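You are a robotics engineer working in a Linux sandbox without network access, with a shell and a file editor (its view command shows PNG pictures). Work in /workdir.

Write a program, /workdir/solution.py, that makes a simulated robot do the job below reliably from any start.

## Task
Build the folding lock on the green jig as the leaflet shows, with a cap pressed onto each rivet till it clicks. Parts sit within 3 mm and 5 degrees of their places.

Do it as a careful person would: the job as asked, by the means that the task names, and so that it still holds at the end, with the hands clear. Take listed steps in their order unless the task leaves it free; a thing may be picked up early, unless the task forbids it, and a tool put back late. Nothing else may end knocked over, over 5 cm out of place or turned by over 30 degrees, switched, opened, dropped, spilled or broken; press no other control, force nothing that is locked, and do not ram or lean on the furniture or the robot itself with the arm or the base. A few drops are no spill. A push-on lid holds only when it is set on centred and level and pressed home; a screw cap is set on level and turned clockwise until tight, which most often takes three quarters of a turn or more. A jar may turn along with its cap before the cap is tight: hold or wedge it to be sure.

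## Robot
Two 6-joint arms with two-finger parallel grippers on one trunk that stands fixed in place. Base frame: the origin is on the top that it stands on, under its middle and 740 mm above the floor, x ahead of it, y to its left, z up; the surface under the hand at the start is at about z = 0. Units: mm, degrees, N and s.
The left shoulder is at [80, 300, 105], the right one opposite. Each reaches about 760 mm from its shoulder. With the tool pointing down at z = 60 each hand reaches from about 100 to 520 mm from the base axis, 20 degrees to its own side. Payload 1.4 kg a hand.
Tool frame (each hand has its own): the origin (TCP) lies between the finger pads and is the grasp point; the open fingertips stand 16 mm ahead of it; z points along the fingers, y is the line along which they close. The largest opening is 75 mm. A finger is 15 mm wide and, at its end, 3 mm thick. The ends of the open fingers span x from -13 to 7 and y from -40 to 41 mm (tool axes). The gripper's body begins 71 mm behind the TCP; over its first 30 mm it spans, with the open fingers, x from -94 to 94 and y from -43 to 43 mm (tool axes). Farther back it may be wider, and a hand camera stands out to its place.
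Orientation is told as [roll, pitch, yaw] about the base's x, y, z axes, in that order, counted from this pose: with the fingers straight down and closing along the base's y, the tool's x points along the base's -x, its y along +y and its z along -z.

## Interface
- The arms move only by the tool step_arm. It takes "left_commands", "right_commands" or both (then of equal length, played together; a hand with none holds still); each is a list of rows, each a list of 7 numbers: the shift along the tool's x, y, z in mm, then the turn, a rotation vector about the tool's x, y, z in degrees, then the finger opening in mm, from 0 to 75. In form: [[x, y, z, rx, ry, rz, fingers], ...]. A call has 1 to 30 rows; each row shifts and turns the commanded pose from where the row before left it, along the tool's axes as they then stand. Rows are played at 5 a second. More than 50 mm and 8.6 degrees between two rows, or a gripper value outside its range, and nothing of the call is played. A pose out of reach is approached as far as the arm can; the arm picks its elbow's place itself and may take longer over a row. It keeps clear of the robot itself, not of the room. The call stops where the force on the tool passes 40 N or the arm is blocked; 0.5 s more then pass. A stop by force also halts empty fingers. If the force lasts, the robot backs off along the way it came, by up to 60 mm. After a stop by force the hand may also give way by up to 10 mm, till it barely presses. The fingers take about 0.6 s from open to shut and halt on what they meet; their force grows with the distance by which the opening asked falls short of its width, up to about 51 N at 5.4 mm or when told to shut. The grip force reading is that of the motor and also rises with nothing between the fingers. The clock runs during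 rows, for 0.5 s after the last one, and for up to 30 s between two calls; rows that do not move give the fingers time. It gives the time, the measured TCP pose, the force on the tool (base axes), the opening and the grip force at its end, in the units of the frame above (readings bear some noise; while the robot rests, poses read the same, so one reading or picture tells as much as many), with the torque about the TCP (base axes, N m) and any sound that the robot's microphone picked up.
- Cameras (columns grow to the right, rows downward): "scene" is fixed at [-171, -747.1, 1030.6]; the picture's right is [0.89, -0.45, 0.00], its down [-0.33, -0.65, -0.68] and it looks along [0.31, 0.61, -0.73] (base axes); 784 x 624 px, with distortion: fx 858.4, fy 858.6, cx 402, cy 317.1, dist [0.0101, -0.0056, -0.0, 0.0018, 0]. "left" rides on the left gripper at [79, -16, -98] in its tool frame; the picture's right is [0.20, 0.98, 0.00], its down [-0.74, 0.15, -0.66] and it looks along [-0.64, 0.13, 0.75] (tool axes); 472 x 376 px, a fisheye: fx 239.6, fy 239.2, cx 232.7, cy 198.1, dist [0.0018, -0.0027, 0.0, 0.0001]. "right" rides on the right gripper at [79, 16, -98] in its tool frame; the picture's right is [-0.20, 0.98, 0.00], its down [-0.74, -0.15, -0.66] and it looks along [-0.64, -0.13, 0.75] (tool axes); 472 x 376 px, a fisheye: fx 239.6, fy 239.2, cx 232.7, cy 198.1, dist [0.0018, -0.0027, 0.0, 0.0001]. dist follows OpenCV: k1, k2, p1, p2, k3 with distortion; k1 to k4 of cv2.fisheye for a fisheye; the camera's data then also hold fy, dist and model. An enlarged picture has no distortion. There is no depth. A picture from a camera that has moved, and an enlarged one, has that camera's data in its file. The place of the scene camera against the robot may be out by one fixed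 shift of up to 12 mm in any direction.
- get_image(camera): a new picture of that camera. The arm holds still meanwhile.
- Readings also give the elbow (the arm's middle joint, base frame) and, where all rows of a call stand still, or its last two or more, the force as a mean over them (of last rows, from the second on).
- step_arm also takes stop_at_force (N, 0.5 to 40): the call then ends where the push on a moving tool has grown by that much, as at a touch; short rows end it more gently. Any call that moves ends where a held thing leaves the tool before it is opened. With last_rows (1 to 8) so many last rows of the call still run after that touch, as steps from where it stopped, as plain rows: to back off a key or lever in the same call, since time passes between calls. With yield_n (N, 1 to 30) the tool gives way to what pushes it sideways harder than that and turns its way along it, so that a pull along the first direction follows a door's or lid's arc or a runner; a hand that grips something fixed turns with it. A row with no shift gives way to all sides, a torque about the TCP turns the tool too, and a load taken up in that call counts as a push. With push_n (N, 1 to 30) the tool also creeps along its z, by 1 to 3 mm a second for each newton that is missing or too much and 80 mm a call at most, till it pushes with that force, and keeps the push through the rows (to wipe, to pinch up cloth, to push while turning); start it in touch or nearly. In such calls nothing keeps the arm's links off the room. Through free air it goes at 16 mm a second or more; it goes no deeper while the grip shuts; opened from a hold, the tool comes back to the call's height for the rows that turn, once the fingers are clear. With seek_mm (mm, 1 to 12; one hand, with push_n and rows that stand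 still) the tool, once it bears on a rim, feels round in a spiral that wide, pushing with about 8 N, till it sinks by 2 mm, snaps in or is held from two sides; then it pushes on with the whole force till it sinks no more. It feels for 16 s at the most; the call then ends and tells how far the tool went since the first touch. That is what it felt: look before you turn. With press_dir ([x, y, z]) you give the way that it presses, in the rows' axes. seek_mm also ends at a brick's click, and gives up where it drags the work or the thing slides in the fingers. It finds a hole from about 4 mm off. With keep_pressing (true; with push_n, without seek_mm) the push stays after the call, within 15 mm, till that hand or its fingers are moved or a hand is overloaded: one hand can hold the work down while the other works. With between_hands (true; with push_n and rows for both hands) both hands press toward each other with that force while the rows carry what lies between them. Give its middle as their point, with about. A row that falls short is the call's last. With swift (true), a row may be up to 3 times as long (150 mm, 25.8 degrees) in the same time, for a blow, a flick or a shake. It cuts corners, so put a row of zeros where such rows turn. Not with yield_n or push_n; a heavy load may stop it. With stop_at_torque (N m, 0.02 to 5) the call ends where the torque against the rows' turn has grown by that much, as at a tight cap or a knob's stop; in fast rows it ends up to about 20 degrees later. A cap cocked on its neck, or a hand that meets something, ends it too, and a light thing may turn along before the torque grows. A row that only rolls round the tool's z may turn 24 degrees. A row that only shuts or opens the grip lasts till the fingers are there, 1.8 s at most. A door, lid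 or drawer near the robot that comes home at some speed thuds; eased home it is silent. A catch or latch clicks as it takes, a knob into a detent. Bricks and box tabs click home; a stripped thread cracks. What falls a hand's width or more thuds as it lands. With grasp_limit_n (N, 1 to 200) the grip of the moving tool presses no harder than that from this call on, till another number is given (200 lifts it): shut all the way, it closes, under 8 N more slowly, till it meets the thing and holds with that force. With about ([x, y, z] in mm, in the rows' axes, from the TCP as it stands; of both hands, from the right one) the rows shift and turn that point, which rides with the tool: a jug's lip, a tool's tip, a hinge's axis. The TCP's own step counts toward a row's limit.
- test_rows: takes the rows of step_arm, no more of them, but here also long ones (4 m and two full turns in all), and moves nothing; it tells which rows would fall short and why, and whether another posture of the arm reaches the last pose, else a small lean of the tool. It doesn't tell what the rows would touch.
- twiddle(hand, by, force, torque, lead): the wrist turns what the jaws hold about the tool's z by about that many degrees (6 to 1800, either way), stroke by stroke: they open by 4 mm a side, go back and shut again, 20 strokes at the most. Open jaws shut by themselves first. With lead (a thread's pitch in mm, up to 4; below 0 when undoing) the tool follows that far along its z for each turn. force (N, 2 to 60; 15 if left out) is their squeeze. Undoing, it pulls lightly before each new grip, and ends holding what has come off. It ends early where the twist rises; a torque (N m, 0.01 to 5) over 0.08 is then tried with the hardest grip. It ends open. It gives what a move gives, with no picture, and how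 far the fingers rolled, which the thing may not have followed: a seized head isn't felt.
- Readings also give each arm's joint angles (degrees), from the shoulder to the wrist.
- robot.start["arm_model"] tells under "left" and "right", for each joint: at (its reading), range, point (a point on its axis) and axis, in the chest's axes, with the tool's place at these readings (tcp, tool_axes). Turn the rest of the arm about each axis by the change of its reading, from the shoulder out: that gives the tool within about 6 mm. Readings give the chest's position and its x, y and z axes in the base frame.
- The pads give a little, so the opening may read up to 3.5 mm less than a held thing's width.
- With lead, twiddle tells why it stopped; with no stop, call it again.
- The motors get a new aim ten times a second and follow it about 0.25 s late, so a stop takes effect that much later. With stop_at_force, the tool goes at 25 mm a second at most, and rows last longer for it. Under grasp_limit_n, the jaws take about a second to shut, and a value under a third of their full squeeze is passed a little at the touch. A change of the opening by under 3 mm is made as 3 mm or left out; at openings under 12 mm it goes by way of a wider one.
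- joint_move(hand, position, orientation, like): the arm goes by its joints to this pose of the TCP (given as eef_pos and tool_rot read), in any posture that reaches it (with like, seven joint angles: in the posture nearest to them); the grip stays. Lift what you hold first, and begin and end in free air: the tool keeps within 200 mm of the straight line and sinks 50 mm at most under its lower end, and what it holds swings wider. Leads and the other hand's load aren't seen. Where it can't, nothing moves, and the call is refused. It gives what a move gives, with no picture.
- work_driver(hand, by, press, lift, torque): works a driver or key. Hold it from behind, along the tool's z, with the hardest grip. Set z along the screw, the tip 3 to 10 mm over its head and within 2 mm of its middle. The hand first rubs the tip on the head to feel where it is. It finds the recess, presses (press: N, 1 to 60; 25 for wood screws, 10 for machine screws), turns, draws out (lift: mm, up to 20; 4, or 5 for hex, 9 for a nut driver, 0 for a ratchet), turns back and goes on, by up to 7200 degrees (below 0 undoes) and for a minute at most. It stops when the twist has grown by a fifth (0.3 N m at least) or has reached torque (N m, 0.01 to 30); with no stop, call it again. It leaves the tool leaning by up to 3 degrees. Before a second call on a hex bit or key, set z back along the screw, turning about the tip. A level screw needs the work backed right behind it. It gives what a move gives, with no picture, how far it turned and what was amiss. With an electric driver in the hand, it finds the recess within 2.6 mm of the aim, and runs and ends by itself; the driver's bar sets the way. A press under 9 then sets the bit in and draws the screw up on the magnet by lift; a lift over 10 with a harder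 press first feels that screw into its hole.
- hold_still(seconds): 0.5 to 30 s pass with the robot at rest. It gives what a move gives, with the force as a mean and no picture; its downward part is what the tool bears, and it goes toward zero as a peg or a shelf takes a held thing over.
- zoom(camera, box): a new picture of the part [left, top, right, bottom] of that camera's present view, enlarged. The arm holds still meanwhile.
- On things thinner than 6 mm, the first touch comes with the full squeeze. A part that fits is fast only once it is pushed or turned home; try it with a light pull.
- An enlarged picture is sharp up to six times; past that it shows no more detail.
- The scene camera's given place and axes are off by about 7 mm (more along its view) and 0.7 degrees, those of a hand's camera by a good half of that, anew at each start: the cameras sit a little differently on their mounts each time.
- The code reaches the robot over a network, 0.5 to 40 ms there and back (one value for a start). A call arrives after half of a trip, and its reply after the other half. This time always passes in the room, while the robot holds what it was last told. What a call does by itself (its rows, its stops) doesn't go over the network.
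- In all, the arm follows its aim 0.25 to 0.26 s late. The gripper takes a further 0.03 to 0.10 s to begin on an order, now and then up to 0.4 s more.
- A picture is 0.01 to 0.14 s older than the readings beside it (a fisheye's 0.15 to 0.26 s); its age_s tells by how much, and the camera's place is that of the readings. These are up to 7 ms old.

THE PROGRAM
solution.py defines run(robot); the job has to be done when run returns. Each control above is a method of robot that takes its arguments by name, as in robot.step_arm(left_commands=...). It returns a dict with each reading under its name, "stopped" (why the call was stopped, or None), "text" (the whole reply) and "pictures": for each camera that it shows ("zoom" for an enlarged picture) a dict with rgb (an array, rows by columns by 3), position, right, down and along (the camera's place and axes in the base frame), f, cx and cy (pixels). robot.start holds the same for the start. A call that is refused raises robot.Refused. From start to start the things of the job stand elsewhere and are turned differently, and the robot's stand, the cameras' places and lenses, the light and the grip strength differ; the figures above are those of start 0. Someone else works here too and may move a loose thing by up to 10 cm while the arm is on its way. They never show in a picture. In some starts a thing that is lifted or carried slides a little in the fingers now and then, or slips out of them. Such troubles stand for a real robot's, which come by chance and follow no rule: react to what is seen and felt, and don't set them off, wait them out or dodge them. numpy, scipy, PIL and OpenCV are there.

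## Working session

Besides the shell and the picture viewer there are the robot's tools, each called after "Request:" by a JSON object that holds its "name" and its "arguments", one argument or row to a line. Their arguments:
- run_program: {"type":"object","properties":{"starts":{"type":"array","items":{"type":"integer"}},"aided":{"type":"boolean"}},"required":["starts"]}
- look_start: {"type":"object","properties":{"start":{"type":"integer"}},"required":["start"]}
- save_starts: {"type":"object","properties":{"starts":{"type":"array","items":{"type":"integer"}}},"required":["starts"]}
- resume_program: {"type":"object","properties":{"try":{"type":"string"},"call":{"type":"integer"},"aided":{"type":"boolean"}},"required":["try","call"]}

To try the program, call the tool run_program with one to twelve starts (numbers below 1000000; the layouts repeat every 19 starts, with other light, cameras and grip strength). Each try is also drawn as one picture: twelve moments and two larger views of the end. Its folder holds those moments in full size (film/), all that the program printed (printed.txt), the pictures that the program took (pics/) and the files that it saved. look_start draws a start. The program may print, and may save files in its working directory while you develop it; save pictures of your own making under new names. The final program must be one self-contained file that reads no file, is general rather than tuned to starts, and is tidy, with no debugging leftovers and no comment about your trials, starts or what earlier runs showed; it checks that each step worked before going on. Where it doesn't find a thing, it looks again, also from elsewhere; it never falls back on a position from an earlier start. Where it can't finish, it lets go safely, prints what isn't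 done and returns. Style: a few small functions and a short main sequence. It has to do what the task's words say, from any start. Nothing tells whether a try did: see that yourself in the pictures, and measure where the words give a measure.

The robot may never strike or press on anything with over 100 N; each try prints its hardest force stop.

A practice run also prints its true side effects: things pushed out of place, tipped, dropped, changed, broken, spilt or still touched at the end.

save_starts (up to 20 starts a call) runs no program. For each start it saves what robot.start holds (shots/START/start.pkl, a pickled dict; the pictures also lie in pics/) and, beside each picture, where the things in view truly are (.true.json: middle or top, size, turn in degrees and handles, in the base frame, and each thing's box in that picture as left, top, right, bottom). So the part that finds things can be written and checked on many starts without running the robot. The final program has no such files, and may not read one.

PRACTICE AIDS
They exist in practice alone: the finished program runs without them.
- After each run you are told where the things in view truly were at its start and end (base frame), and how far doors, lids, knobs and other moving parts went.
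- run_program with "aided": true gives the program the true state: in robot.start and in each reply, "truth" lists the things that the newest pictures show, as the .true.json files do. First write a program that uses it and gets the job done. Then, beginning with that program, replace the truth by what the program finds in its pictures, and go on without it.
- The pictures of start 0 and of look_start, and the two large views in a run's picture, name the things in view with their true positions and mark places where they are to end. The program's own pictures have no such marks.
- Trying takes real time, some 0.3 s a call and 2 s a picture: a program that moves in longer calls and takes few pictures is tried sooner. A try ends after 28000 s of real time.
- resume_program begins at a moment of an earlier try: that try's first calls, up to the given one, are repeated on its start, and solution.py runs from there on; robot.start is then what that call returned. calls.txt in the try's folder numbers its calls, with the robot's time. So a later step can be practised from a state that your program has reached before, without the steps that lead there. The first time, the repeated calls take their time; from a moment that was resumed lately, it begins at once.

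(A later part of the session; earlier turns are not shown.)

```bash
cd /workdir && cat src/p3_vision.py src/p4_arm.py dev/log.py dev/e7.py dev/lib.py
```

```text
# ---------------------------------------------------------------- pictures and edge fitting

class View:
    """A picture, the pose of its camera, and the solids in front of it as (shape, pose)."""

    def __init__(self, picture, pose, solids=()):
        self.rgb, self.pose, self.solids = picture["rgb"], pose, list(solids)
        self.focal = np.array([picture["f"], picture.get("fy", picture["f"])])
        self.centre = np.array([picture["cx"], picture["cy"]])
        self.fisheye = picture["dist"] if picture.get("model") == "fisheye" else None
        self.slopes, self.fields = {}, {}

    @property
    def eye(self):
        return self.pose[:3, 3]

    def project(self, points):
        c = (points - self.eye) @ self.pose[:3, :3]
        if self.fisheye is None:
            return c[..., :2] / np.maximum(c[..., 2:], 1e-3) * self.focal + self.centre
        r = norm(c[..., :2], axis=-1, keepdims=True) + 1e-9
        angle = np.arctan2(r, c[..., 2:])
        return c[..., :2] / r * angle * np.polyval([*self.fisheye[::-1], 1], angle ** 2) * self.focal + self.centre

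    def sees(self, points, solids=(), border=5):
        pixels = self.project(points)
        seen = ((pixels > border) & (pixels < np.array(self.rgb.shape[1::-1]) - 1 - border)).all(-1)
        if self.fisheye is not None:
            seen &= norm(pixels - self.centre, axis=-1) < 235
        for shape, pose in [*self.solids, *solids]:
            back = inv(pose)
            seen[seen] = ~shape.hides(carry(back, points[seen]), carry(back, self.eye))
        return seen

    def slope(self, blur):
        """The colour gradients along the columns and rows, and the level of their noise."""
        if blur not in self.slopes:
            smooth = cv2.GaussianBlur(self.rgb.astype(np.float32), (0, 0), blur)
            du, dv = (cv2.Scharr(smooth, -1, *order, scale=1 / 32) for order in ((1, 0), (0, 1)))
            self.slopes[blur] = du, dv, max(2.5 * np.sqrt(np.median((du ** 2 + dv ** 2).sum(-1))), 1 / blur)
        return self.slopes[blur]

    def field(self, blur, spread):
        """Clear edges as complex numbers up to size 1, at twice the angle of their normals."""
        if (blur, spread) not in self.fields:
            du, dv, noise = self.slope(blur)
            field = ((du + 1j * dv) ** 2).sum(-1) / ((du ** 2 + dv ** 2).sum(-1) + noise ** 2)
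            parts = cv2.GaussianBlur(np.dstack([field.real, field.imag]), (0, 0), spread)
            self.fields[blur, spread] = parts[..., 0] + 1j * parts[..., 1]
        return self.fields[blur, spread]


def sample(image, pixels):
    pixels = pixels.astype(np.float32)
    return cv2.remap(image, pixels[..., 0], pixels[..., 1], cv2.INTER_LINEAR, borderMode=cv2.BORDER_REPLICATE)


class Edges:
    """The visible edges of rigidly joined pieces, given as (shape, pose in the whole), in one view."""

    def __init__(self, view, pieces, pose, around=()):
        self.view = view
        points, tangents, lengths = [], [], []
        for shape, place in pieces:
            p, t = shape.edges(carry(inv(pose @ place), view.eye))
            points.append(carry(place, p))
            tangents.append(t @ place[:3, :3].T)
            lengths.append(np.full(len(p), shape.spacing))
        solids = [(shape, pose @ place) for shape, place in pieces] + list(around)
        seen = view.sees(carry(pose, np.vstack(points)), solids)
        self.points, self.tangents, self.lengths = (np.concatenate(a)[seen] for a in (points, tangents, lengths))
        self.count = seen.sum()
        self.scale = view.focal[0] / np.median(norm(carry(pose, self.points) - view.eye, axis=1)) if self.count else 1
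        self.blur = float(np.clip(round(0.15 * self.scale * 2) / 2, 0.8, 1.5))

    def linear(self, pose):
        """Pixels, normals, and how the pixels follow a step of the pose."""
        def pixels_at(offset):
            return self.view.project(carry(pose, self.points + offset))
        pixels = pixels_at(0)
        along = pixels_at(0.01 * self.tangents) - pixels
        normals = along[:, ::-1] * [1, -1] / (norm(along, axis=1, keepdims=True) + 1e-12)
        by_shift = np.stack([pixels_at(0.01 * axis) - pixels for axis in np.eye(3)], -1) / 0.01
        return pixels, normals, np.dstack([by_shift, np.radians(np.cross(self.points[:, None], by_shift))])

    def support(self, pose, steps, spread):
        """How well the picture bears out the edges, 0 to 1, after each of some steps of the pose."""
        pixels, normals, jacobian = (a[::1 + self.count * len(steps) // 400000] for a in self.linear(pose))
        field = self.view.field(self.blur, round(max(0.5, spread * self.scale), 1))
        u, v = np.rint(pixels.T[:, None] + steps @ jacobian.transpose(1, 2, 0)).astype(int)
        values = field[np.clip(v, 0, field.shape[0] - 1), np.clip(u, 0, field.shape[1] - 1)]
        return (values @ (normals[:, 0] - 1j * normals[:, 1]) ** 2).real / len(pixels)

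    def measure(self, pose, reach):
        """Per edge point: the offset in pixels to the nearest clear edge, its clarity and the Jacobian."""
        pixels, normals, jacobian = self.linear(pose)
        reach = max(1.5, reach * self.scale)
        offsets = np.linspace(-1.5 * reach, 1.5 * reach, 2 * int(min(3 * reach, 30)) + 1)
        du, dv, noise = self.view.slope(self.blur)
        du, dv = (sample(d, pixels[:, None] + offsets[:, None] * normals[:, None]) for d in (du, dv))
        nu, nv = normals[:, 0, None, None], normals[:, 1, None, None]
        across, along = ((du * nu + dv * nv) ** 2).sum(-1), ((du * nv - dv * nu) ** 2).sum(-1)
        clarity = np.maximum(0, across - 3 * along) / (across + noise ** 2)
        peak = np.zeros(across.shape, bool)
        peak[:, 1:-1] = (across[:, 1:-1] > across[:, :-2]) & (across[:, 1:-1] >= across[:, 2:])
        merit = peak * clarity * across ** 0.15 * np.exp(-0.5 * (offsets / reach) ** 2)
        rows, best = np.arange(self.count), np.clip(merit.argmax(1), 1, len(offsets) - 2)
        a, b, c = (np.sqrt(across[rows, best + k]) for k in (-1, 0, 1))
        found = offsets[best] + np.clip(0.5 * (c - a) / (2 * b - a - c + 1e-9), -1, 1) * (offsets[1] - offsets[0])
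        return found, (peak * clarity)[rows, best], np.einsum("ni,nik->nk", normals, jacobian)


@dataclass
class Fit:
    pose: np.ndarray
    match: float = 0.0  # the share of the visible edges that was found
    length: float = 0.0  # mm of visible edges
    information: np.ndarray = None

    @property
    def evidence(self):
        return (self.match - 0.3) * self.length


def slack(shifts, turns, frame=None):
    """The inverse spread of a step of a pose, given along the axes of `frame` (in the pose's own axes)."""
    axes = np.eye(3) if frame is None else frame[:3, :3]
    return np.kron(np.eye(2), axes.T) / np.r_[np.broadcast_to(shifts, 3), np.broadcast_to(turns, 3)][:, None]


def step_grid(reach, pitch, frame=None, turns=(0,)):
    """Steps of a pose within the x-y plane of `frame`, each with some turns about that plane's normal."""
    marks = np.arange(-round(reach / pitch), round(reach / pitch) + 1) * pitch
    steps = np.array([(x, y, 0, 0, 0, a) for x in marks for y in marks for a in turns if x * x + y * y <= reach ** 2], float)
    return steps if frame is None else steps @ np.kron(np.eye(2), frame[:3, :3].T)


def refine(views, pieces, pose, stiffness, prior=None, around=(), reach=1.0):
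    """Fits the pose of some pieces to the edges in the views; `stiffness` holds it near the prior."""
    prior = pose if prior is None else prior
    for width in [*np.geomspace(reach, 0.2, 5), 0.2]:
        if width != 0.2 or reach > 0:
            seen = [e for e in (Edges(v, pieces, pose, around) for v in views) if e.count > 3] if width == reach else seen
        if not seen:
            return Fit(pose)
        found, clarity, jacobian = (np.concatenate(a) for a in zip(*(e.measure(pose, width) for e in seen)))
        scale = np.concatenate([np.full(e.count, e.scale) for e in seen])
        tolerance, sigma = np.maximum(0.8, 0.7 * width * scale), np.maximum(0.5, 0.12 * scale)
        step, away = np.zeros(6), step_between(prior, pose)
        for _ in range(4):
            agreement = clarity / (1 + ((found - jacobian @ step) / tolerance) ** 2) ** 2
            weights = agreement / np.maximum(sigma, 0.5 * tolerance) ** 2 / 4
            information = jacobian.T @ (weights[:, None] * jacobian)
            holding = stiffness.T @ stiffness
            step = np.linalg.solve(information + holding, jacobian.T @ (weights * found) - holding @ away)
        pose = pose @ motion(step)
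    lengths = np.concatenate([e.lengths for e in seen])
    close = clarity * np.exp(-0.5 * ((found - jacobian @ step) / np.maximum(0.8, 0.2 * scale)) ** 2)
    return Fit(pose, np.average(close, weights=lengths), lengths.sum(), information)


# ---------------------------------------------------------------- the arms

class Trouble(Exception):
    """A step has not worked."""


# What is unknown about an arm, with its likely size: joint zeros, sag per N m, gains, play and the camera's mount.
ERRORS = np.r_[[3.0] * 6, 0, 0.3, 0.5, 0.7, 0.7, 0, [0.01] * 6, 0.15, 0, 0, 0, 0.15, 0.15, [5.0] * 3, [0.5] * 3]
MID_JOINTS = np.array([0, 20, 95, 65, 0, 0])
PLAY = 0.12


class Arm:
    def __init__(self, robot, hand):
        self.robot, self.hand = robot, hand
        self.errors = np.zeros(len(ERRORS))
        self.lens = robot.start["pictures"][hand]
        self.q, self.lag = None, np.zeros(6)
        self.take(robot.start)
        self.aim, self.grip = self.q, 75.0
        camera = shift(*self.lens["position"])
        camera[:3, :3] = Rotation.from_matrix(np.array([self.lens[k] for k in ("right", "down", "along")]).T).as_matrix()
        self.mount = inv(tool_of(hand, self.q)) @ camera

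    def take(self, reply):
        """Notes the readings of a reply."""
        pose = shift(*reply[self.hand + "_eef_pos"])
        pose[:3, :3] = Rotation.from_euler("xyz", reply[self.hand + "_tool_rot"], degrees=True).as_matrix()
        q = joints_of(self.hand, pose @ DOWN)
        if self.q is not None:
            self.lag = np.clip(self.lag - (q - self.q) / PLAY, -1, 1)
        self.q, self.opening, self.reply = q, reply[self.hand + "_opening"], reply

    def bend(self, q, lag=0.0, errors=None):
        """How far the joints truly are from their readings."""
        zero, sag, gain, play = (self.errors if errors is None else errors)[:24].reshape(4, 6)
        return zero + sag * weight_torques(self.hand, q) + gain * (q - MID_JOINTS) + play * lag

    def camera_mount(self, errors=None):
        step = (self.errors if errors is None else errors)[24:]
        return shift(*step[:3]) @ self.mount @ motion(np.r_[0, 0, 0, step[3:]])

    @property
    def tool(self):
        return tool_of(self.hand, self.q + self.bend(self.q, self.lag))

    def motors_for(self, tool):
        q = joints_of(self.hand, tool)
        return q - self.bend(q - self.bend(q))

    def rows(self, start, aims):
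        poses = tool_of(self.hand, np.array([start, *aims]))
        return [[*map(float, step), float(self.grip)] for step in step_between(poses[:-1], poses[1:])]

    def play(self, aims):
        """Sends one row for each aim of the joints."""
        for first in range(0, len(aims), 30):
            some = aims[first:first + 30]
            self.take(self.robot.step_arm(**{self.hand + "_commands": self.rows(self.aim, some)}))
            self.aim = some[-1]
            if self.reply["stopped"] or "out of reach" in self.reply["text"]:
                self.aim = self.q
                raise Trouble(self.reply["stopped"] or "the arm fell short")

    def ramp(self, start, end, stride):
        """Aims from start to end, at most `stride` mm apart."""
        poses = tool_of(self.hand, np.linspace(start, end, 9))
        step = step_between(poses[:-1], poses[1:])
        count = 8 * max(norm(step[:, :3], axis=1).max() / stride, norm(step[:, 3:], axis=1).max() / min(7, stride / 2))
        return list(np.linspace(start, end, int(count) + 2)[1:])

    def follow(self, way, stride=35.0, rest=1):
        aims = [self.aim]
        for q in way:
            aims += self.ramp(aims[-1], q, stride)
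        self.play(aims[1:] + aims[-1:] * rest)

    def set_grip(self, opening):
        self.grip = opening
        self.play([self.aim] * 3)

    def view(self, picture):
        view = View(picture, self.tool @ self.camera_mount(), moved(self.tool, [*fingers(self.opening), (PALM, shift(-40))]))
        view.arm, view.q, view.lag, view.tool = self, self.q, self.lag, self.tool
        return view

    def look(self):
        return self.view(self.robot.get_image(camera=self.hand)["pictures"][self.hand])

    def zoom(self, points, border=6.0):
        """An enlarged picture of some points, with a border in mm around them."""
        whole = View(self.lens, self.tool @ self.camera_mount())
        pixels = whole.project(points)
        low, high = pixels.min(0), pixels.max(0)
        half = np.clip((high - low).max() / 2 + border * whole.focal[0] / norm(points - whole.eye, axis=1).min(), 38, 150)
        middle = np.clip((low + high) / 2, half, np.array(whole.rgb.shape[1::-1]) - 1 - half)
        box = [int(v) for v in np.r_[middle - half, middle + half]]
        return self.view(self.robot.zoom(camera=self.hand, box=box)["pictures"]["zoom"])


def pointing(x, y, z, yaw=0.0, pitch=0.0, roll=0.0):
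    """A tool pose; a positive pitch raises the camera."""
    return shift(x, y, z) @ turn(Z, yaw) @ turn(Y, pitch) @ turn(X, roll) @ DOWN


import pickle as _pickle
np.set_printoptions(precision=2,suppress=True,linewidth=200)
class Log:
    def __init__(s,robot): s.r=robot;s.log=[];s.Refused=robot.Refused;s.start=robot.start;s.tag=None;s.log.append(('start',{},s.strip(robot.start),None))
    def strip(s,r): return {k:(v if k!='pictures' else {c:{a:b for a,b in p.items() if a!='rgb'} for c,p in v.items()}) for k,v in r.items()}
    def __getattr__(s,n):
        def f(**k):
            r=getattr(s.r,n)(**k);s.log.append((n,k,s.strip(r),s.tag));return r
        return f
    def save(s): _pickle.dump(s.log,open('log.pkl','wb'))
SURVEY=[(330,300,0),(380,310,50),(290,320,90),(300,300,-85),(290,140,35),(260,130,-40),(230,60,-110)]
def run(robot):
    robot=Log(robot)
    try:
        for h,s in(('right',-1),('left',1)):
            a=Arm(robot,h)
            for x,y,yaw in SURVEY:
                a.follow([a.motors_for(pointing(x,s*y,140,s*yaw,-4))],rest=2);a.look()
            a.follow([a.motors_for(pointing(280,s*340,140,s*10,-4))])
    finally: robot.save()
import sys,os,json,glob,pickle,time
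import numpy as np
np.set_printoptions(precision=2,suppress=True,linewidth=190)
for _f in sorted(glob.glob('/workdir/src/p*.py')): exec(compile(open(_f).read(),_f,'exec'))
def loadpic(f):
    d=json.load(open(f[:-4]+'.json'));d['rgb']=cv2.imread(f)[...,::-1].copy();return d
def picpose(p):
    T=shift(*p['position']);U,_,V=np.linalg.svd(np.array([p['right'],p['down'],p['along']]).T);T[:3,:3]=U@V;return T
def picfiles(run,log):
    fs=sorted([f for f in glob.glob(run+'/pics/*.png') if not os.path.basename(f).startswith('000')],key=lambda f:int(os.path.basename(f).split('_')[0]))
    idx=[i for i,l in enumerate(log) if l[0] in('get_image','zoom')]
    return dict(zip(idx,fs))
def overlay(view,items,k=2,gain=None,text=''):
    im=view.rgb[...,::-1].astype(np.float32);g=gain or min(3,230/np.percentile(im,99));im=cv2.resize(np.clip(im*g,0,255).astype(np.uint8),None,fx=k,fy=k,interpolation=cv2.INTER_CUBIC)
    for (pieces,pose,around),col in zip(items,[(0,255,255),(255,0,255),(255,255,0),(0,0,255)]*9):
        e=Edges(view,pieces,pose,around)
        for u in view.project(carry(pose,e.points)): cv2.circle(im,tuple(int(x) for x in np.rint(((u+.5)*k-.5)*8)),5 if k>1 else 4,col,-1,cv2.LINE_AA,3)
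    for i,t in enumerate(text.split('\n')): cv2.putText(im,t,(4,14+14*i),0,.45,(255,255,255),1)
    return im
def sheet(ims,out,cols=3,scale=1):
    h=max(i.shape[0] for i in ims);w=max(i.shape[1] for i in ims);M=np.zeros((-(-len(ims)//cols)*h,cols*w,3),np.uint8)
    for n,i in enumerate(ims): r,c=divmod(n,cols);M[r*h:r*h+i.shape[0],c*w:c*w+i.shape[1]]=i
    cv2.imwrite(out,M if scale==1 else cv2.resize(M,None,fx=scale,fy=scale,interpolation=cv2.INTER_AREA))
I4=np.eye(4)
```

Request:
{"name": "run_program", "arguments": {
  "starts": [0,1,2,3,4,5,6,7,8,9],
  "aided": true
}}

```text
start 0: the program ran to its end; ended at 55 s after 30 calls; force stops 0; side effects: none; picture: runs/012_start0/film.png
truly, at the start (base frame, mm): green link jig middle [252.0, 102.0, 19.0], turned 179.0 degrees; steel rivet middle [412.0, -115.0, 22.0], turned 50.0 degrees; steel rivet middle [300.0, -179.0, 22.0], turned 56.0 degrees; steel rivet middle [277.0, -274.0, 22.0], turned -165.0 degrees; steel rivet middle [316.0, -296.0, 22.0], turned -161.0 degrees; steel rivet middle [274.0, -98.0, 14.0], turned 56.0 degrees; steel rivet middle [240.0, -230.0, 22.0], turned 109.0 degrees; black link middle [205.0, 435.0, 21.0], turned -90.0 degrees; black link middle [253.0, 435.0, 21.0], turned -90.0 degrees; black link middle [301.0, 435.0, 21.0], turned -90.0 degrees; black link middle [349.0, 435.0, 21.0], turned -90.0 degrees; black link middle [397.0, 435.0, 21.0], turned -90.0 degrees; black link middle [445.0, 435.0, 21.0], turned -90.0 degrees; orange lock head middle [437.0, -205.0, 24.0], turned -90.0 degrees; orange rivet cap middle [386.0, -186.0, 15.0], turned -14.0 degrees; orange rivet cap middle [221.0, -119.0, 15.0], turned 22.0 degrees
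truly, at the end (base frame, mm): green link jig middle [252.0, 102.0, 19.0], turned 179.0 degrees; steel rivet middle [412.0, -115.0, 22.0], turned 50.0 degrees; steel rivet middle [300.0, -179.0, 22.0], turned 56.0 degrees; steel rivet middle [277.0, -274.0, 22.0], turned -165.0 degrees; steel rivet middle [316.0, -296.0, 22.0], turned -161.0 degrees; steel rivet middle [274.0, -98.0, 14.0], turned 56.0 degrees; steel rivet middle [240.0, -230.0, 22.0], turned 109.0 degrees; black link middle [205.0, 435.0, 21.0], turned -90.0 degrees; black link middle [253.0, 435.0, 21.0], turned -90.0 degrees; black link middle [301.0, 435.0, 21.0], turned -90.0 degrees; black link middle [349.0, 435.0, 21.0], turned -90.0 degrees; black link middle [397.0, 435.0, 21.0], turned -90.0 degrees; black link middle [445.0, 435.0, 21.0], turned -90.0 degrees; orange lock head middle [437.0, -205.0, 24.0], turned -90.0 degrees; orange rivet cap middle [386.0, -186.0, 15.0], turned -14.0 degrees; orange rivet cap middle [221.0, -119.0, 15.0], turned 22.0 degrees

start 1: the program ran to its end; ended at 55 s after 30 calls; force stops 0; side effects: none; picture: runs/012_start1/film.png
truly, at the start (base frame, mm): green link jig middle [355.0, 65.0, 19.0], turned -90.0 degrees; steel rivet middle [289.0, -315.0, 22.0], turned -42.0 degrees; steel rivet middle [266.0, -254.0, 22.0], turned -114.0 degrees; steel rivet middle [301.0, -375.0, 7.0], turned -145.0 degrees; steel rivet middle [474.0, -226.0, 22.0], turned 119.0 degrees; steel rivet middle [302.0, -205.0, 22.0], turned 25.0 degrees; steel rivet middle [394.0, -345.0, 22.0], turned -57.0 degrees; black link middle [255.0, 385.0, 21.0], turned -90.0 degrees; black link middle [303.0, 385.0, 21.0], turned -90.0 degrees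; black link middle [351.0, 385.0, 21.0], turned -90.0 degrees; black link middle [399.0, 385.0, 21.0], turned -90.0 degrees; black link middle [447.0, 385.0, 21.0], turned -90.0 degrees; black link middle [495.0, 385.0, 21.0], turned -90.0 degrees; orange lock head middle [493.0, -340.0, 24.0], turned -22.0 degrees; orange rivet cap middle [242.0, -343.0, 15.0], turned -80.0 degrees; orange rivet cap middle [194.0, -383.0, 9.0], turned 150.0 degrees
truly, at the end (base frame, mm): green link jig middle [355.0, 65.0, 19.0], turned -90.0 degrees; steel rivet middle [289.0, -315.0, 22.0], turned -42.0 degrees; steel rivet middle [266.0, -254.0, 22.0], turned -114.0 degrees; steel rivet middle [301.0, -375.0, 7.0], turned -145.0 degrees; steel rivet middle [474.0, -226.0, 22.0], turned 119.0 degrees; steel rivet middle [302.0, -205.0, 22.0], turned 25.0 degrees; steel rivet middle [394.0, -345.0, 22.0], turned -57.0 degrees; black link middle [255.0, 385.0, 21.0], turned -90.0 degrees; black link middle [303.0, 385.0, 21.0], turned -90.0 degrees; black link middle [351.0, 385.0, 21.0], turned -90.0 degrees; black link middle [399.0, 385.0, 21.0], turned -90.0 degrees; black link middle [495.0, 385.0, 21.0], turned -90.0 degrees; orange lock head middle [493.0, -340.0, 24.0], turned -22.0 degrees; orange rivet cap middle [242.0, -343.0, 15.0], turned -80.0 degrees; orange rivet cap middle [194.0, -383.0, 9.0], turned 150.0 degrees; orange rivet cap middle [353.0, -256.0, 15.0], turned -174.0 degrees

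start 2: the program ran to its end; ended at 55 s after 30 calls; force stops 0; side effects: none; picture: runs/012_start2/film.png
truly, at the start (base frame, mm): green link jig middle [305.0, 115.0, 19.0], turned -90.0 degrees; steel rivet middle [271.0, -179.0, 22.0], turned 121.0 degrees; steel rivet middle [291.0, -297.0, 22.0], turned -28.0 degrees; steel rivet middle [326.0, -325.0, 7.0], turned -174.0 degrees; steel rivet middle [253.0, -324.0, 7.0], turned 41.0 degrees; steel rivet middle [496.0, -122.0, 7.0], turned -73.0 degrees; steel rivet middle [378.0, -265.0, 22.0], turned -33.0 degrees; black link middle [205.0, 435.0, 21.0], turned -90.0 degrees; black link middle [253.0, 435.0, 21.0], turned -90.0 degrees; black link middle [301.0, 435.0, 21.0], turned -90.0 degrees; black link middle [349.0, 435.0, 21.0], turned -90.0 degrees; black link middle [397.0, 435.0, 21.0], turned -90.0 degrees; black link middle [445.0, 435.0, 21.0], turned -90.0 degrees; orange lock head middle [437.0, -205.0, 24.0], turned -90.0 degrees; orange rivet cap middle [293.0, -136.0, 15.0], turned 115.0 degrees; orange rivet cap middle [308.0, -190.0, 15.0], turned -54.0 degrees
truly, at the end (base frame, mm): green link jig middle [305.0, 115.0, 19.0], turned -90.0 degrees; steel rivet middle [271.0, -179.0, 22.0], turned 121.0 degrees; steel rivet middle [291.0, -297.0, 22.0], turned -28.0 degrees; steel rivet middle [326.0, -325.0, 7.0], turned -174.0 degrees; steel rivet middle [253.0, -324.0, 7.0], turned 41.0 degrees; steel rivet middle [496.0, -122.0, 7.0], turned -73.0 degrees; steel rivet middle [378.0, -265.0, 22.0], turned -33.0 degrees; black link middle [205.0, 435.0, 21.0], turned -90.0 degrees; black link middle [253.0, 435.0, 21.0], turned -90.0 degrees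; black link middle [301.0, 435.0, 21.0], turned -90.0 degrees; black link middle [349.0, 435.0, 21.0], turned -90.0 degrees; black link middle [397.0, 435.0, 21.0], turned -90.0 degrees; black link middle [445.0, 435.0, 21.0], turned -90.0 degrees; orange lock head middle [437.0, -205.0, 24.0], turned -90.0 degrees; orange rivet cap middle [293.0, -136.0, 15.0], turned 115.0 degrees; orange rivet cap middle [308.0, -190.0, 15.0], turned -54.0 degrees

start 3: the program ran to its end; ended at 56 s after 30 calls; force stops 0; side effects: none; picture: runs/012_start3/film.png
truly, at the start (base frame, mm): green link jig middle [305.0, 15.0, 19.0], turned -90.0 degrees; steel rivet middle [244.0, -221.0, 22.0], turned -70.0 degrees; steel rivet middle [189.0, -187.0, 7.0], turned -5.0 degrees; steel rivet middle [459.0, -408.0, 13.0], turned 23.0 degrees; steel rivet middle [209.0, -320.0, 22.0], turned -18.0 degrees; steel rivet middle [302.0, -425.0, 7.0], turned 39.0 degrees; steel rivet middle [262.0, -410.0, 13.0], turned 25.0 degrees; black link middle [205.0, 335.0, 21.0], turned -90.0 degrees; black link middle [253.0, 335.0, 21.0], turned -90.0 degrees; black link middle [301.0, 335.0, 21.0], turned -90.0 degrees; black link middle [349.0, 335.0, 21.0], turned -90.0 degrees; black link middle [397.0, 335.0, 21.0], turned -90.0 degrees; black link middle [445.0, 335.0, 21.0], turned -90.0 degrees; orange lock head middle [465.0, -259.0, 24.0], turned -31.0 degrees; orange rivet cap middle [294.0, -264.0, 15.0], turned 170.0 degrees; orange rivet cap middle [253.0, -349.0, 15.0], turned 101.0 degrees
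truly, at the end (base frame, mm): green link jig middle [305.0, 15.0, 19.0], turned -90.0 degrees; steel rivet middle [244.0, -221.0, 22.0], turned -70.0 degrees; steel rivet middle [189.0, -187.0, 7.0], turned -5.0 degrees; steel rivet middle [459.0, -408.0, 13.0], turned 23.0 degrees; steel rivet middle [209.0, -320.0, 22.0], turned -18.0 degrees; steel rivet middle [302.0, -425.0, 7.0], turned 39.0 degrees; steel rivet middle [262.0, -410.0, 13.0], turned 25.0 degrees; black link middle [205.0, 335.0, 21.0], turned -90.0 degrees; black link middle [253.0, 335.0, 21.0], turned -90.0 degrees; black link middle [301.0, 335.0, 21.0], turned -90.0 degrees; black link middle [349.0, 335.0, 21.0], turned -90.0 degrees; black link middle [397.0, 335.0, 21.0], turned -90.0 degrees; black link middle [445.0, 335.0, 21.0], turned -90.0 degrees; orange lock head middle [465.0, -259.0, 24.0], turned -31.0 degrees; orange rivet cap middle [294.0, -264.0, 15.0], turned 170.0 degrees; orange rivet cap middle [253.0, -349.0, 15.0], turned 101.0 degrees

start 4: the program ran to its end; ended at 55 s after 30 calls; force stops 0; side effects: none; picture: runs/012_start4/film.png
truly, at the start (base frame, mm): green link jig middle [305.0, 15.0, 19.0], turned -90.0 degrees; steel rivet middle [184.0, -409.0, 13.0], turned -36.0 degrees; steel rivet middle [197.0, -273.0, 22.0], turned 14.0 degrees; steel rivet middle [273.0, -410.0, 13.0], turned 170.0 degrees; steel rivet middle [361.0, -271.0, 22.0], turned -16.0 degrees; steel rivet middle [484.0, -231.0, 13.0], turned 22.0 degrees; steel rivet middle [269.0, -354.0, 22.0], turned 73.0 degrees; black link middle [205.0, 335.0, 21.0], turned -90.0 degrees; black link middle [253.0, 335.0, 21.0], turned -90.0 degrees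; black link middle [301.0, 335.0, 21.0], turned -90.0 degrees; black link middle [349.0, 335.0, 21.0], turned -90.0 degrees; black link middle [397.0, 335.0, 21.0], turned -90.0 degrees; black link middle [445.0, 335.0, 21.0], turned -90.0 degrees; orange lock head middle [472.0, -316.0, 25.0], turned -163.0 degrees; orange rivet cap middle [375.0, -375.0, 15.0], turned -3.0 degrees; orange rivet cap middle [267.0, -226.0, 15.0], turned 159.0 degrees
truly, at the end (base frame, mm): green link jig middle [305.0, 15.0, 19.0], turned -90.0 degrees; steel rivet middle [184.0, -409.0, 13.0], turned -36.0 degrees; steel rivet middle [197.0, -273.0, 22.0], turned 14.0 degrees; steel rivet middle [273.0, -410.0, 13.0], turned 170.0 degrees; steel rivet middle [361.0, -271.0, 22.0], turned -16.0 degrees; steel rivet middle [484.0, -231.0, 13.0], turned 22.0 degrees; steel rivet middle [269.0, -354.0, 22.0], turned 73.0 degrees; black link middle [205.0, 335.0, 21.0], turned -90.0 degrees; black link middle [253.0, 335.0, 21.0], turned -90.0 degrees; black link middle [301.0, 335.0, 21.0], turned -90.0 degrees; black link middle [349.0, 335.0, 21.0], turned -90.0 degrees; black link middle [397.0, 335.0, 21.0], turned -90.0 degrees; black link middle [445.0, 335.0, 21.0], turned -90.0 degrees; orange lock head middle [472.0, -316.0, 25.0], turned -163.0 degrees; orange rivet cap middle [375.0, -375.0, 15.0], turned -3.0 degrees; orange rivet cap middle [267.0, -226.0, 15.0], turned 159.0 degrees

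start 5: the program ran to its end; ended at 55 s after 30 calls; force stops 0; side effects: none; picture: runs/012_start5/film.png
truly, at the start (base frame, mm): green link jig middle [355.0, 65.0, 19.0], turned -90.0 degrees; steel rivet middle [362.0, -254.0, 22.0], turned 26.0 degrees; steel rivet middle [380.0, -303.0, 22.0], turned 145.0 degrees; steel rivet middle [226.0, -134.0, 7.0], turned 178.0 degrees; steel rivet middle [504.0, -171.0, 22.0], turned -95.0 degrees; steel rivet middle [332.0, -163.0, 22.0], turned -112.0 degrees; steel rivet middle [449.0, -200.0, 22.0], turned 60.0 degrees; black link middle [255.0, 385.0, 21.0], turned -90.0 degrees; black link middle [303.0, 385.0, 21.0], turned -90.0 degrees; black link middle [351.0, 385.0, 21.0], turned -90.0 degrees; black link middle [399.0, 385.0, 21.0], turned -90.0 degrees; black link middle [447.0, 385.0, 21.0], turned -90.0 degrees; black link middle [495.0, 385.0, 21.0], turned -90.0 degrees; orange lock head middle [510.0, -325.0, 24.0], turned 163.0 degrees; orange rivet cap middle [325.0, -252.0, 15.0], turned -128.0 degrees; orange rivet cap middle [283.0, -379.0, 6.0], turned -66.0 degrees
truly, at the end (base frame, mm): green link jig middle [355.0, 65.0, 19.0], turned -90.0 degrees; steel rivet middle [362.0, -254.0, 22.0], turned 26.0 degrees; steel rivet middle [380.0, -303.0, 22.0], turned 145.0 degrees; steel rivet middle [226.0, -134.0, 7.0], turned 178.0 degrees; steel rivet middle [504.0, -171.0, 22.0], turned -95.0 degrees; steel rivet middle [332.0, -163.0, 22.0], turned -112.0 degrees; steel rivet middle [449.0, -200.0, 22.0], turned 60.0 degrees; black link middle [255.0, 385.0, 21.0], turned -90.0 degrees; black link middle [303.0, 385.0, 21.0], turned -90.0 degrees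; black link middle [351.0, 385.0, 21.0], turned -90.0 degrees; black link middle [399.0, 385.0, 21.0], turned -90.0 degrees; black link middle [447.0, 385.0, 21.0], turned -90.0 degrees; black link middle [495.0, 385.0, 21.0], turned -90.0 degrees; orange lock head middle [510.0, -325.0, 24.0], turned 163.0 degrees; orange rivet cap middle [325.0, -252.0, 15.0], turned -128.0 degrees; orange rivet cap middle [283.0, -379.0, 6.0], turned -66.0 degrees

start 6: the program ran to its end; ended at 55 s after 30 calls; force stops 0; side effects: none; picture: runs/012_start6/film.png
truly, at the start (base frame, mm): green link jig middle [355.0, 165.0, 19.0], turned -90.0 degrees; steel rivet middle [263.0, -281.0, 7.0], turned 141.0 degrees; steel rivet middle [427.0, -248.0, 22.0], turned 111.0 degrees; steel rivet middle [345.0, -240.0, 22.0], turned -71.0 degrees; steel rivet middle [399.0, -115.0, 22.0], turned 161.0 degrees; steel rivet middle [418.0, -41.0, 7.0], turned 158.0 degrees; steel rivet middle [308.0, -43.0, 7.0], turned -12.0 degrees; black link middle [255.0, 485.0, 21.0], turned -90.0 degrees; black link middle [303.0, 485.0, 21.0], turned -90.0 degrees; black link middle [351.0, 485.0, 21.0], turned -90.0 degrees; black link middle [399.0, 485.0, 21.0], turned -90.0 degrees; black link middle [447.0, 485.0, 21.0], turned -90.0 degrees; black link middle [495.0, 485.0, 21.0], turned -90.0 degrees; orange lock head middle [546.0, -203.0, 20.0], turned -50.0 degrees; orange rivet cap middle [231.0, -200.0, 15.0], turned -180.0 degrees; orange rivet cap middle [266.0, -121.0, 15.0], turned -144.0 degrees
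truly, at the end (base frame, mm): green link jig middle [355.0, 165.0, 19.0], turned -90.0 degrees; steel rivet middle [263.0, -281.0, 7.0], turned 141.0 degrees; steel rivet middle [427.0, -248.0, 22.0], turned 111.0 degrees; steel rivet middle [345.0, -240.0, 22.0], turned -71.0 degrees; steel rivet middle [399.0, -115.0, 22.0], turned 161.0 degrees; steel rivet middle [418.0, -41.0, 7.0], turned 158.0 degrees; steel rivet middle [308.0, -43.0, 7.0], turned -12.0 degrees; black link middle [255.0, 485.0, 21.0], turned -90.0 degrees; black link middle [303.0, 485.0, 21.0], turned -90.0 degrees; black link middle [351.0, 485.0, 21.0], turned -90.0 degrees; black link middle [399.0, 485.0, 21.0], turned -90.0 degrees; black link middle [447.0, 485.0, 21.0], turned -90.0 degrees; black link middle [495.0, 485.0, 21.0], turned -90.0 degrees; orange lock head middle [546.0, -203.0, 20.0], turned -50.0 degrees; orange rivet cap middle [231.0, -200.0, 15.0], turned -180.0 degrees; orange rivet cap middle [266.0, -121.0, 15.0], turned -144.0 degrees

start 7: the program ran to its end; ended at 55 s after 30 calls; force stops 0; side effects: none; picture: runs/012_start7/film.png
truly, at the start (base frame, mm): green link jig middle [311.0, -111.0, 19.0], turned -177.0 degrees; steel rivet middle [391.0, -427.0, 22.0], turned -179.0 degrees; steel rivet middle [300.0, -456.0, 22.0], turned -115.0 degrees; steel rivet middle [324.0, -388.0, 22.0], turned 120.0 degrees; steel rivet middle [536.0, -355.0, 7.0], turned -51.0 degrees; steel rivet middle [425.0, -322.0, 22.0], turned 70.0 degrees; steel rivet middle [331.0, -310.0, 22.0], turned -146.0 degrees; black link middle [255.0, 285.0, 21.0], turned -90.0 degrees; black link middle [303.0, 285.0, 21.0], turned -90.0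 degrees; black link middle [351.0, 285.0, 21.0], turned -90.0 degrees; black link middle [399.0, 285.0, 21.0], turned -90.0 degrees; black link middle [447.0, 285.0, 21.0], turned -90.0 degrees; black link middle [495.0, 285.0, 21.0], turned -90.0 degrees; orange lock head middle [476.0, -363.0, 24.0], turned -86.0 degrees; orange rivet cap middle [492.0, -250.0, 6.0], turned 10.0 degrees; orange rivet cap middle [326.0, -268.0, 6.0], turned 137.0 degrees
truly, at the end (base frame, mm): green link jig middle [311.0, -111.0, 19.0], turned -177.0 degrees; steel rivet middle [391.0, -427.0, 22.0], turned -179.0 degrees; steel rivet middle [300.0, -456.0, 22.0], turned -115.0 degrees; steel rivet middle [324.0, -388.0, 22.0], turned 120.0 degrees; steel rivet middle [536.0, -355.0, 7.0], turned -51.0 degrees; steel rivet middle [425.0, -322.0, 22.0], turned 70.0 degrees; steel rivet middle [331.0, -310.0, 22.0], turned -146.0 degrees; black link middle [255.0, 285.0, 21.0], turned -90.0 degrees; black link middle [303.0, 285.0, 21.0], turned -90.0 degrees; black link middle [351.0, 285.0, 21.0], turned -90.0 degrees; black link middle [399.0, 285.0, 21.0], turned -90.0 degrees; black link middle [447.0, 285.0, 21.0], turned -90.0 degrees; black link middle [495.0, 285.0, 21.0], turned -90.0 degrees; orange lock head middle [476.0, -363.0, 24.0], turned -86.0 degrees; orange rivet cap middle [492.0, -250.0, 6.0], turned 10.0 degrees; orange rivet cap middle [326.0, -268.0, 6.0], turned 137.0 degrees

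start 8: the program ran to its end; ended at 55 s after 30 calls; force stops 0; side effects: none; picture: runs/012_start8/film.png
truly, at the start (base frame, mm): green link jig middle [355.0, 65.0, 19.0], turned -90.0 degrees; steel rivet middle [332.0, -348.0, 22.0], turned 154.0 degrees; steel rivet middle [345.0, -256.0, 22.0], turned -173.0 degrees; steel rivet middle [355.0, -202.0, 22.0], turned -110.0 degrees; steel rivet middle [494.0, -337.0, 22.0], turned 37.0 degrees; steel rivet middle [237.0, -378.0, 7.0], turned 178.0 degrees; steel rivet middle [430.0, -215.0, 22.0], turned 161.0 degrees; black link middle [255.0, 385.0, 21.0], turned -90.0 degrees; black link middle [303.0, 385.0, 21.0], turned -90.0 degrees; black link middle [351.0, 385.0, 21.0], turned -90.0 degrees; black link middle [399.0, 385.0, 21.0], turned -90.0 degrees; black link middle [447.0, 385.0, 21.0], turned -90.0 degrees; black link middle [495.0, 385.0, 21.0], turned -90.0 degrees; orange lock head middle [487.0, -255.0, 24.0], turned -90.0 degrees; orange rivet cap middle [477.0, -130.0, 6.0], turned -129.0 degrees; orange rivet cap middle [240.0, -162.0, 15.0], turned 47.0 degrees
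truly, at the end (base frame, mm): green link jig middle [355.0, 65.0, 19.0], turned -90.0 degrees; steel rivet middle [332.0, -348.0, 22.0], turned 154.0 degrees; steel rivet middle [345.0, -256.0, 22.0], turned -173.0 degrees; steel rivet middle [355.0, -202.0, 22.0], turned -110.0 degrees; steel rivet middle [494.0, -337.0, 22.0], turned 37.0 degrees; steel rivet middle [237.0, -378.0, 7.0], turned 178.0 degrees; steel rivet middle [430.0, -215.0, 22.0], turned 161.0 degrees; black link middle [255.0, 385.0, 21.0], turned -90.0 degrees; black link middle [303.0, 385.0, 21.0], turned -90.0 degrees; black link middle [351.0, 385.0, 21.0], turned -90.0 degrees; black link middle [399.0, 385.0, 21.0], turned -90.0 degrees; black link middle [447.0, 385.0, 21.0], turned -90.0 degrees; black link middle [495.0, 385.0, 21.0], turned -90.0 degrees; orange lock head middle [487.0, -255.0, 24.0], turned -90.0 degrees; orange rivet cap middle [477.0, -130.0, 6.0], turned -129.0 degrees; orange rivet cap middle [240.0, -162.0, 15.0], turned 47.0 degrees

start 9: the program ran to its end; ended at 55 s after 30 calls; force stops 0; side effects: none; picture: runs/012_start9/film.png
truly, at the start (base frame, mm): green link jig middle [355.0, 65.0, 19.0], turned -90.0 degrees; steel rivet middle [435.0, -142.0, 7.0], turned 7.0 degrees; steel rivet middle [379.0, -343.0, 22.0], turned -159.0 degrees; steel rivet middle [275.0, -371.0, 7.0], turned -38.0 degrees; steel rivet middle [552.0, -179.0, 7.0], turned -127.0 degrees; steel rivet middle [414.0, -193.0, 22.0], turned -29.0 degrees; steel rivet middle [445.0, -326.0, 22.0], turned 21.0 degrees; black link middle [255.0, 385.0, 21.0], turned -90.0 degrees; black link middle [303.0, 385.0, 21.0], turned -90.0 degrees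; black link middle [351.0, 385.0, 21.0], turned -90.0 degrees; black link middle [399.0, 385.0, 21.0], turned -90.0 degrees; black link middle [447.0, 385.0, 21.0], turned -90.0 degrees; black link middle [495.0, 385.0, 21.0], turned -90.0 degrees; orange lock head middle [514.0, -321.0, 24.0], turned 108.0 degrees; orange rivet cap middle [461.0, -231.0, 15.0], turned -77.0 degrees; orange rivet cap middle [495.0, -220.0, 15.0], turned -77.0 degrees
truly, at the end (base frame, mm): green link jig middle [355.0, 65.0, 19.0], turned -90.0 degrees; steel rivet middle [435.0, -142.0, 7.0], turned 7.0 degrees; steel rivet middle [379.0, -343.0, 22.0], turned -159.0 degrees; steel rivet middle [275.0, -371.0, 7.0], turned -38.0 degrees; steel rivet middle [552.0, -179.0, 7.0], turned -127.0 degrees; steel rivet middle [414.0, -193.0, 22.0], turned -29.0 degrees; steel rivet middle [445.0, -326.0, 22.0], turned 21.0 degrees; black link middle [255.0, 385.0, 21.0], turned -90.0 degrees; black link middle [303.0, 385.0, 21.0], turned -90.0 degrees; black link middle [351.0, 385.0, 21.0], turned -90.0 degrees; black link middle [399.0, 385.0, 21.0], turned -90.0 degrees; black link middle [447.0, 385.0, 21.0], turned -90.0 degrees; black link middle [495.0, 385.0, 21.0], turned -90.0 degrees; orange lock head middle [514.0, -321.0, 24.0], turned 108.0 degrees; orange rivet cap middle [461.0, -231.0, 15.0], turned -77.0 degrees; orange rivet cap middle [495.0, -220.0, 15.0], turned -77.0 degrees
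```

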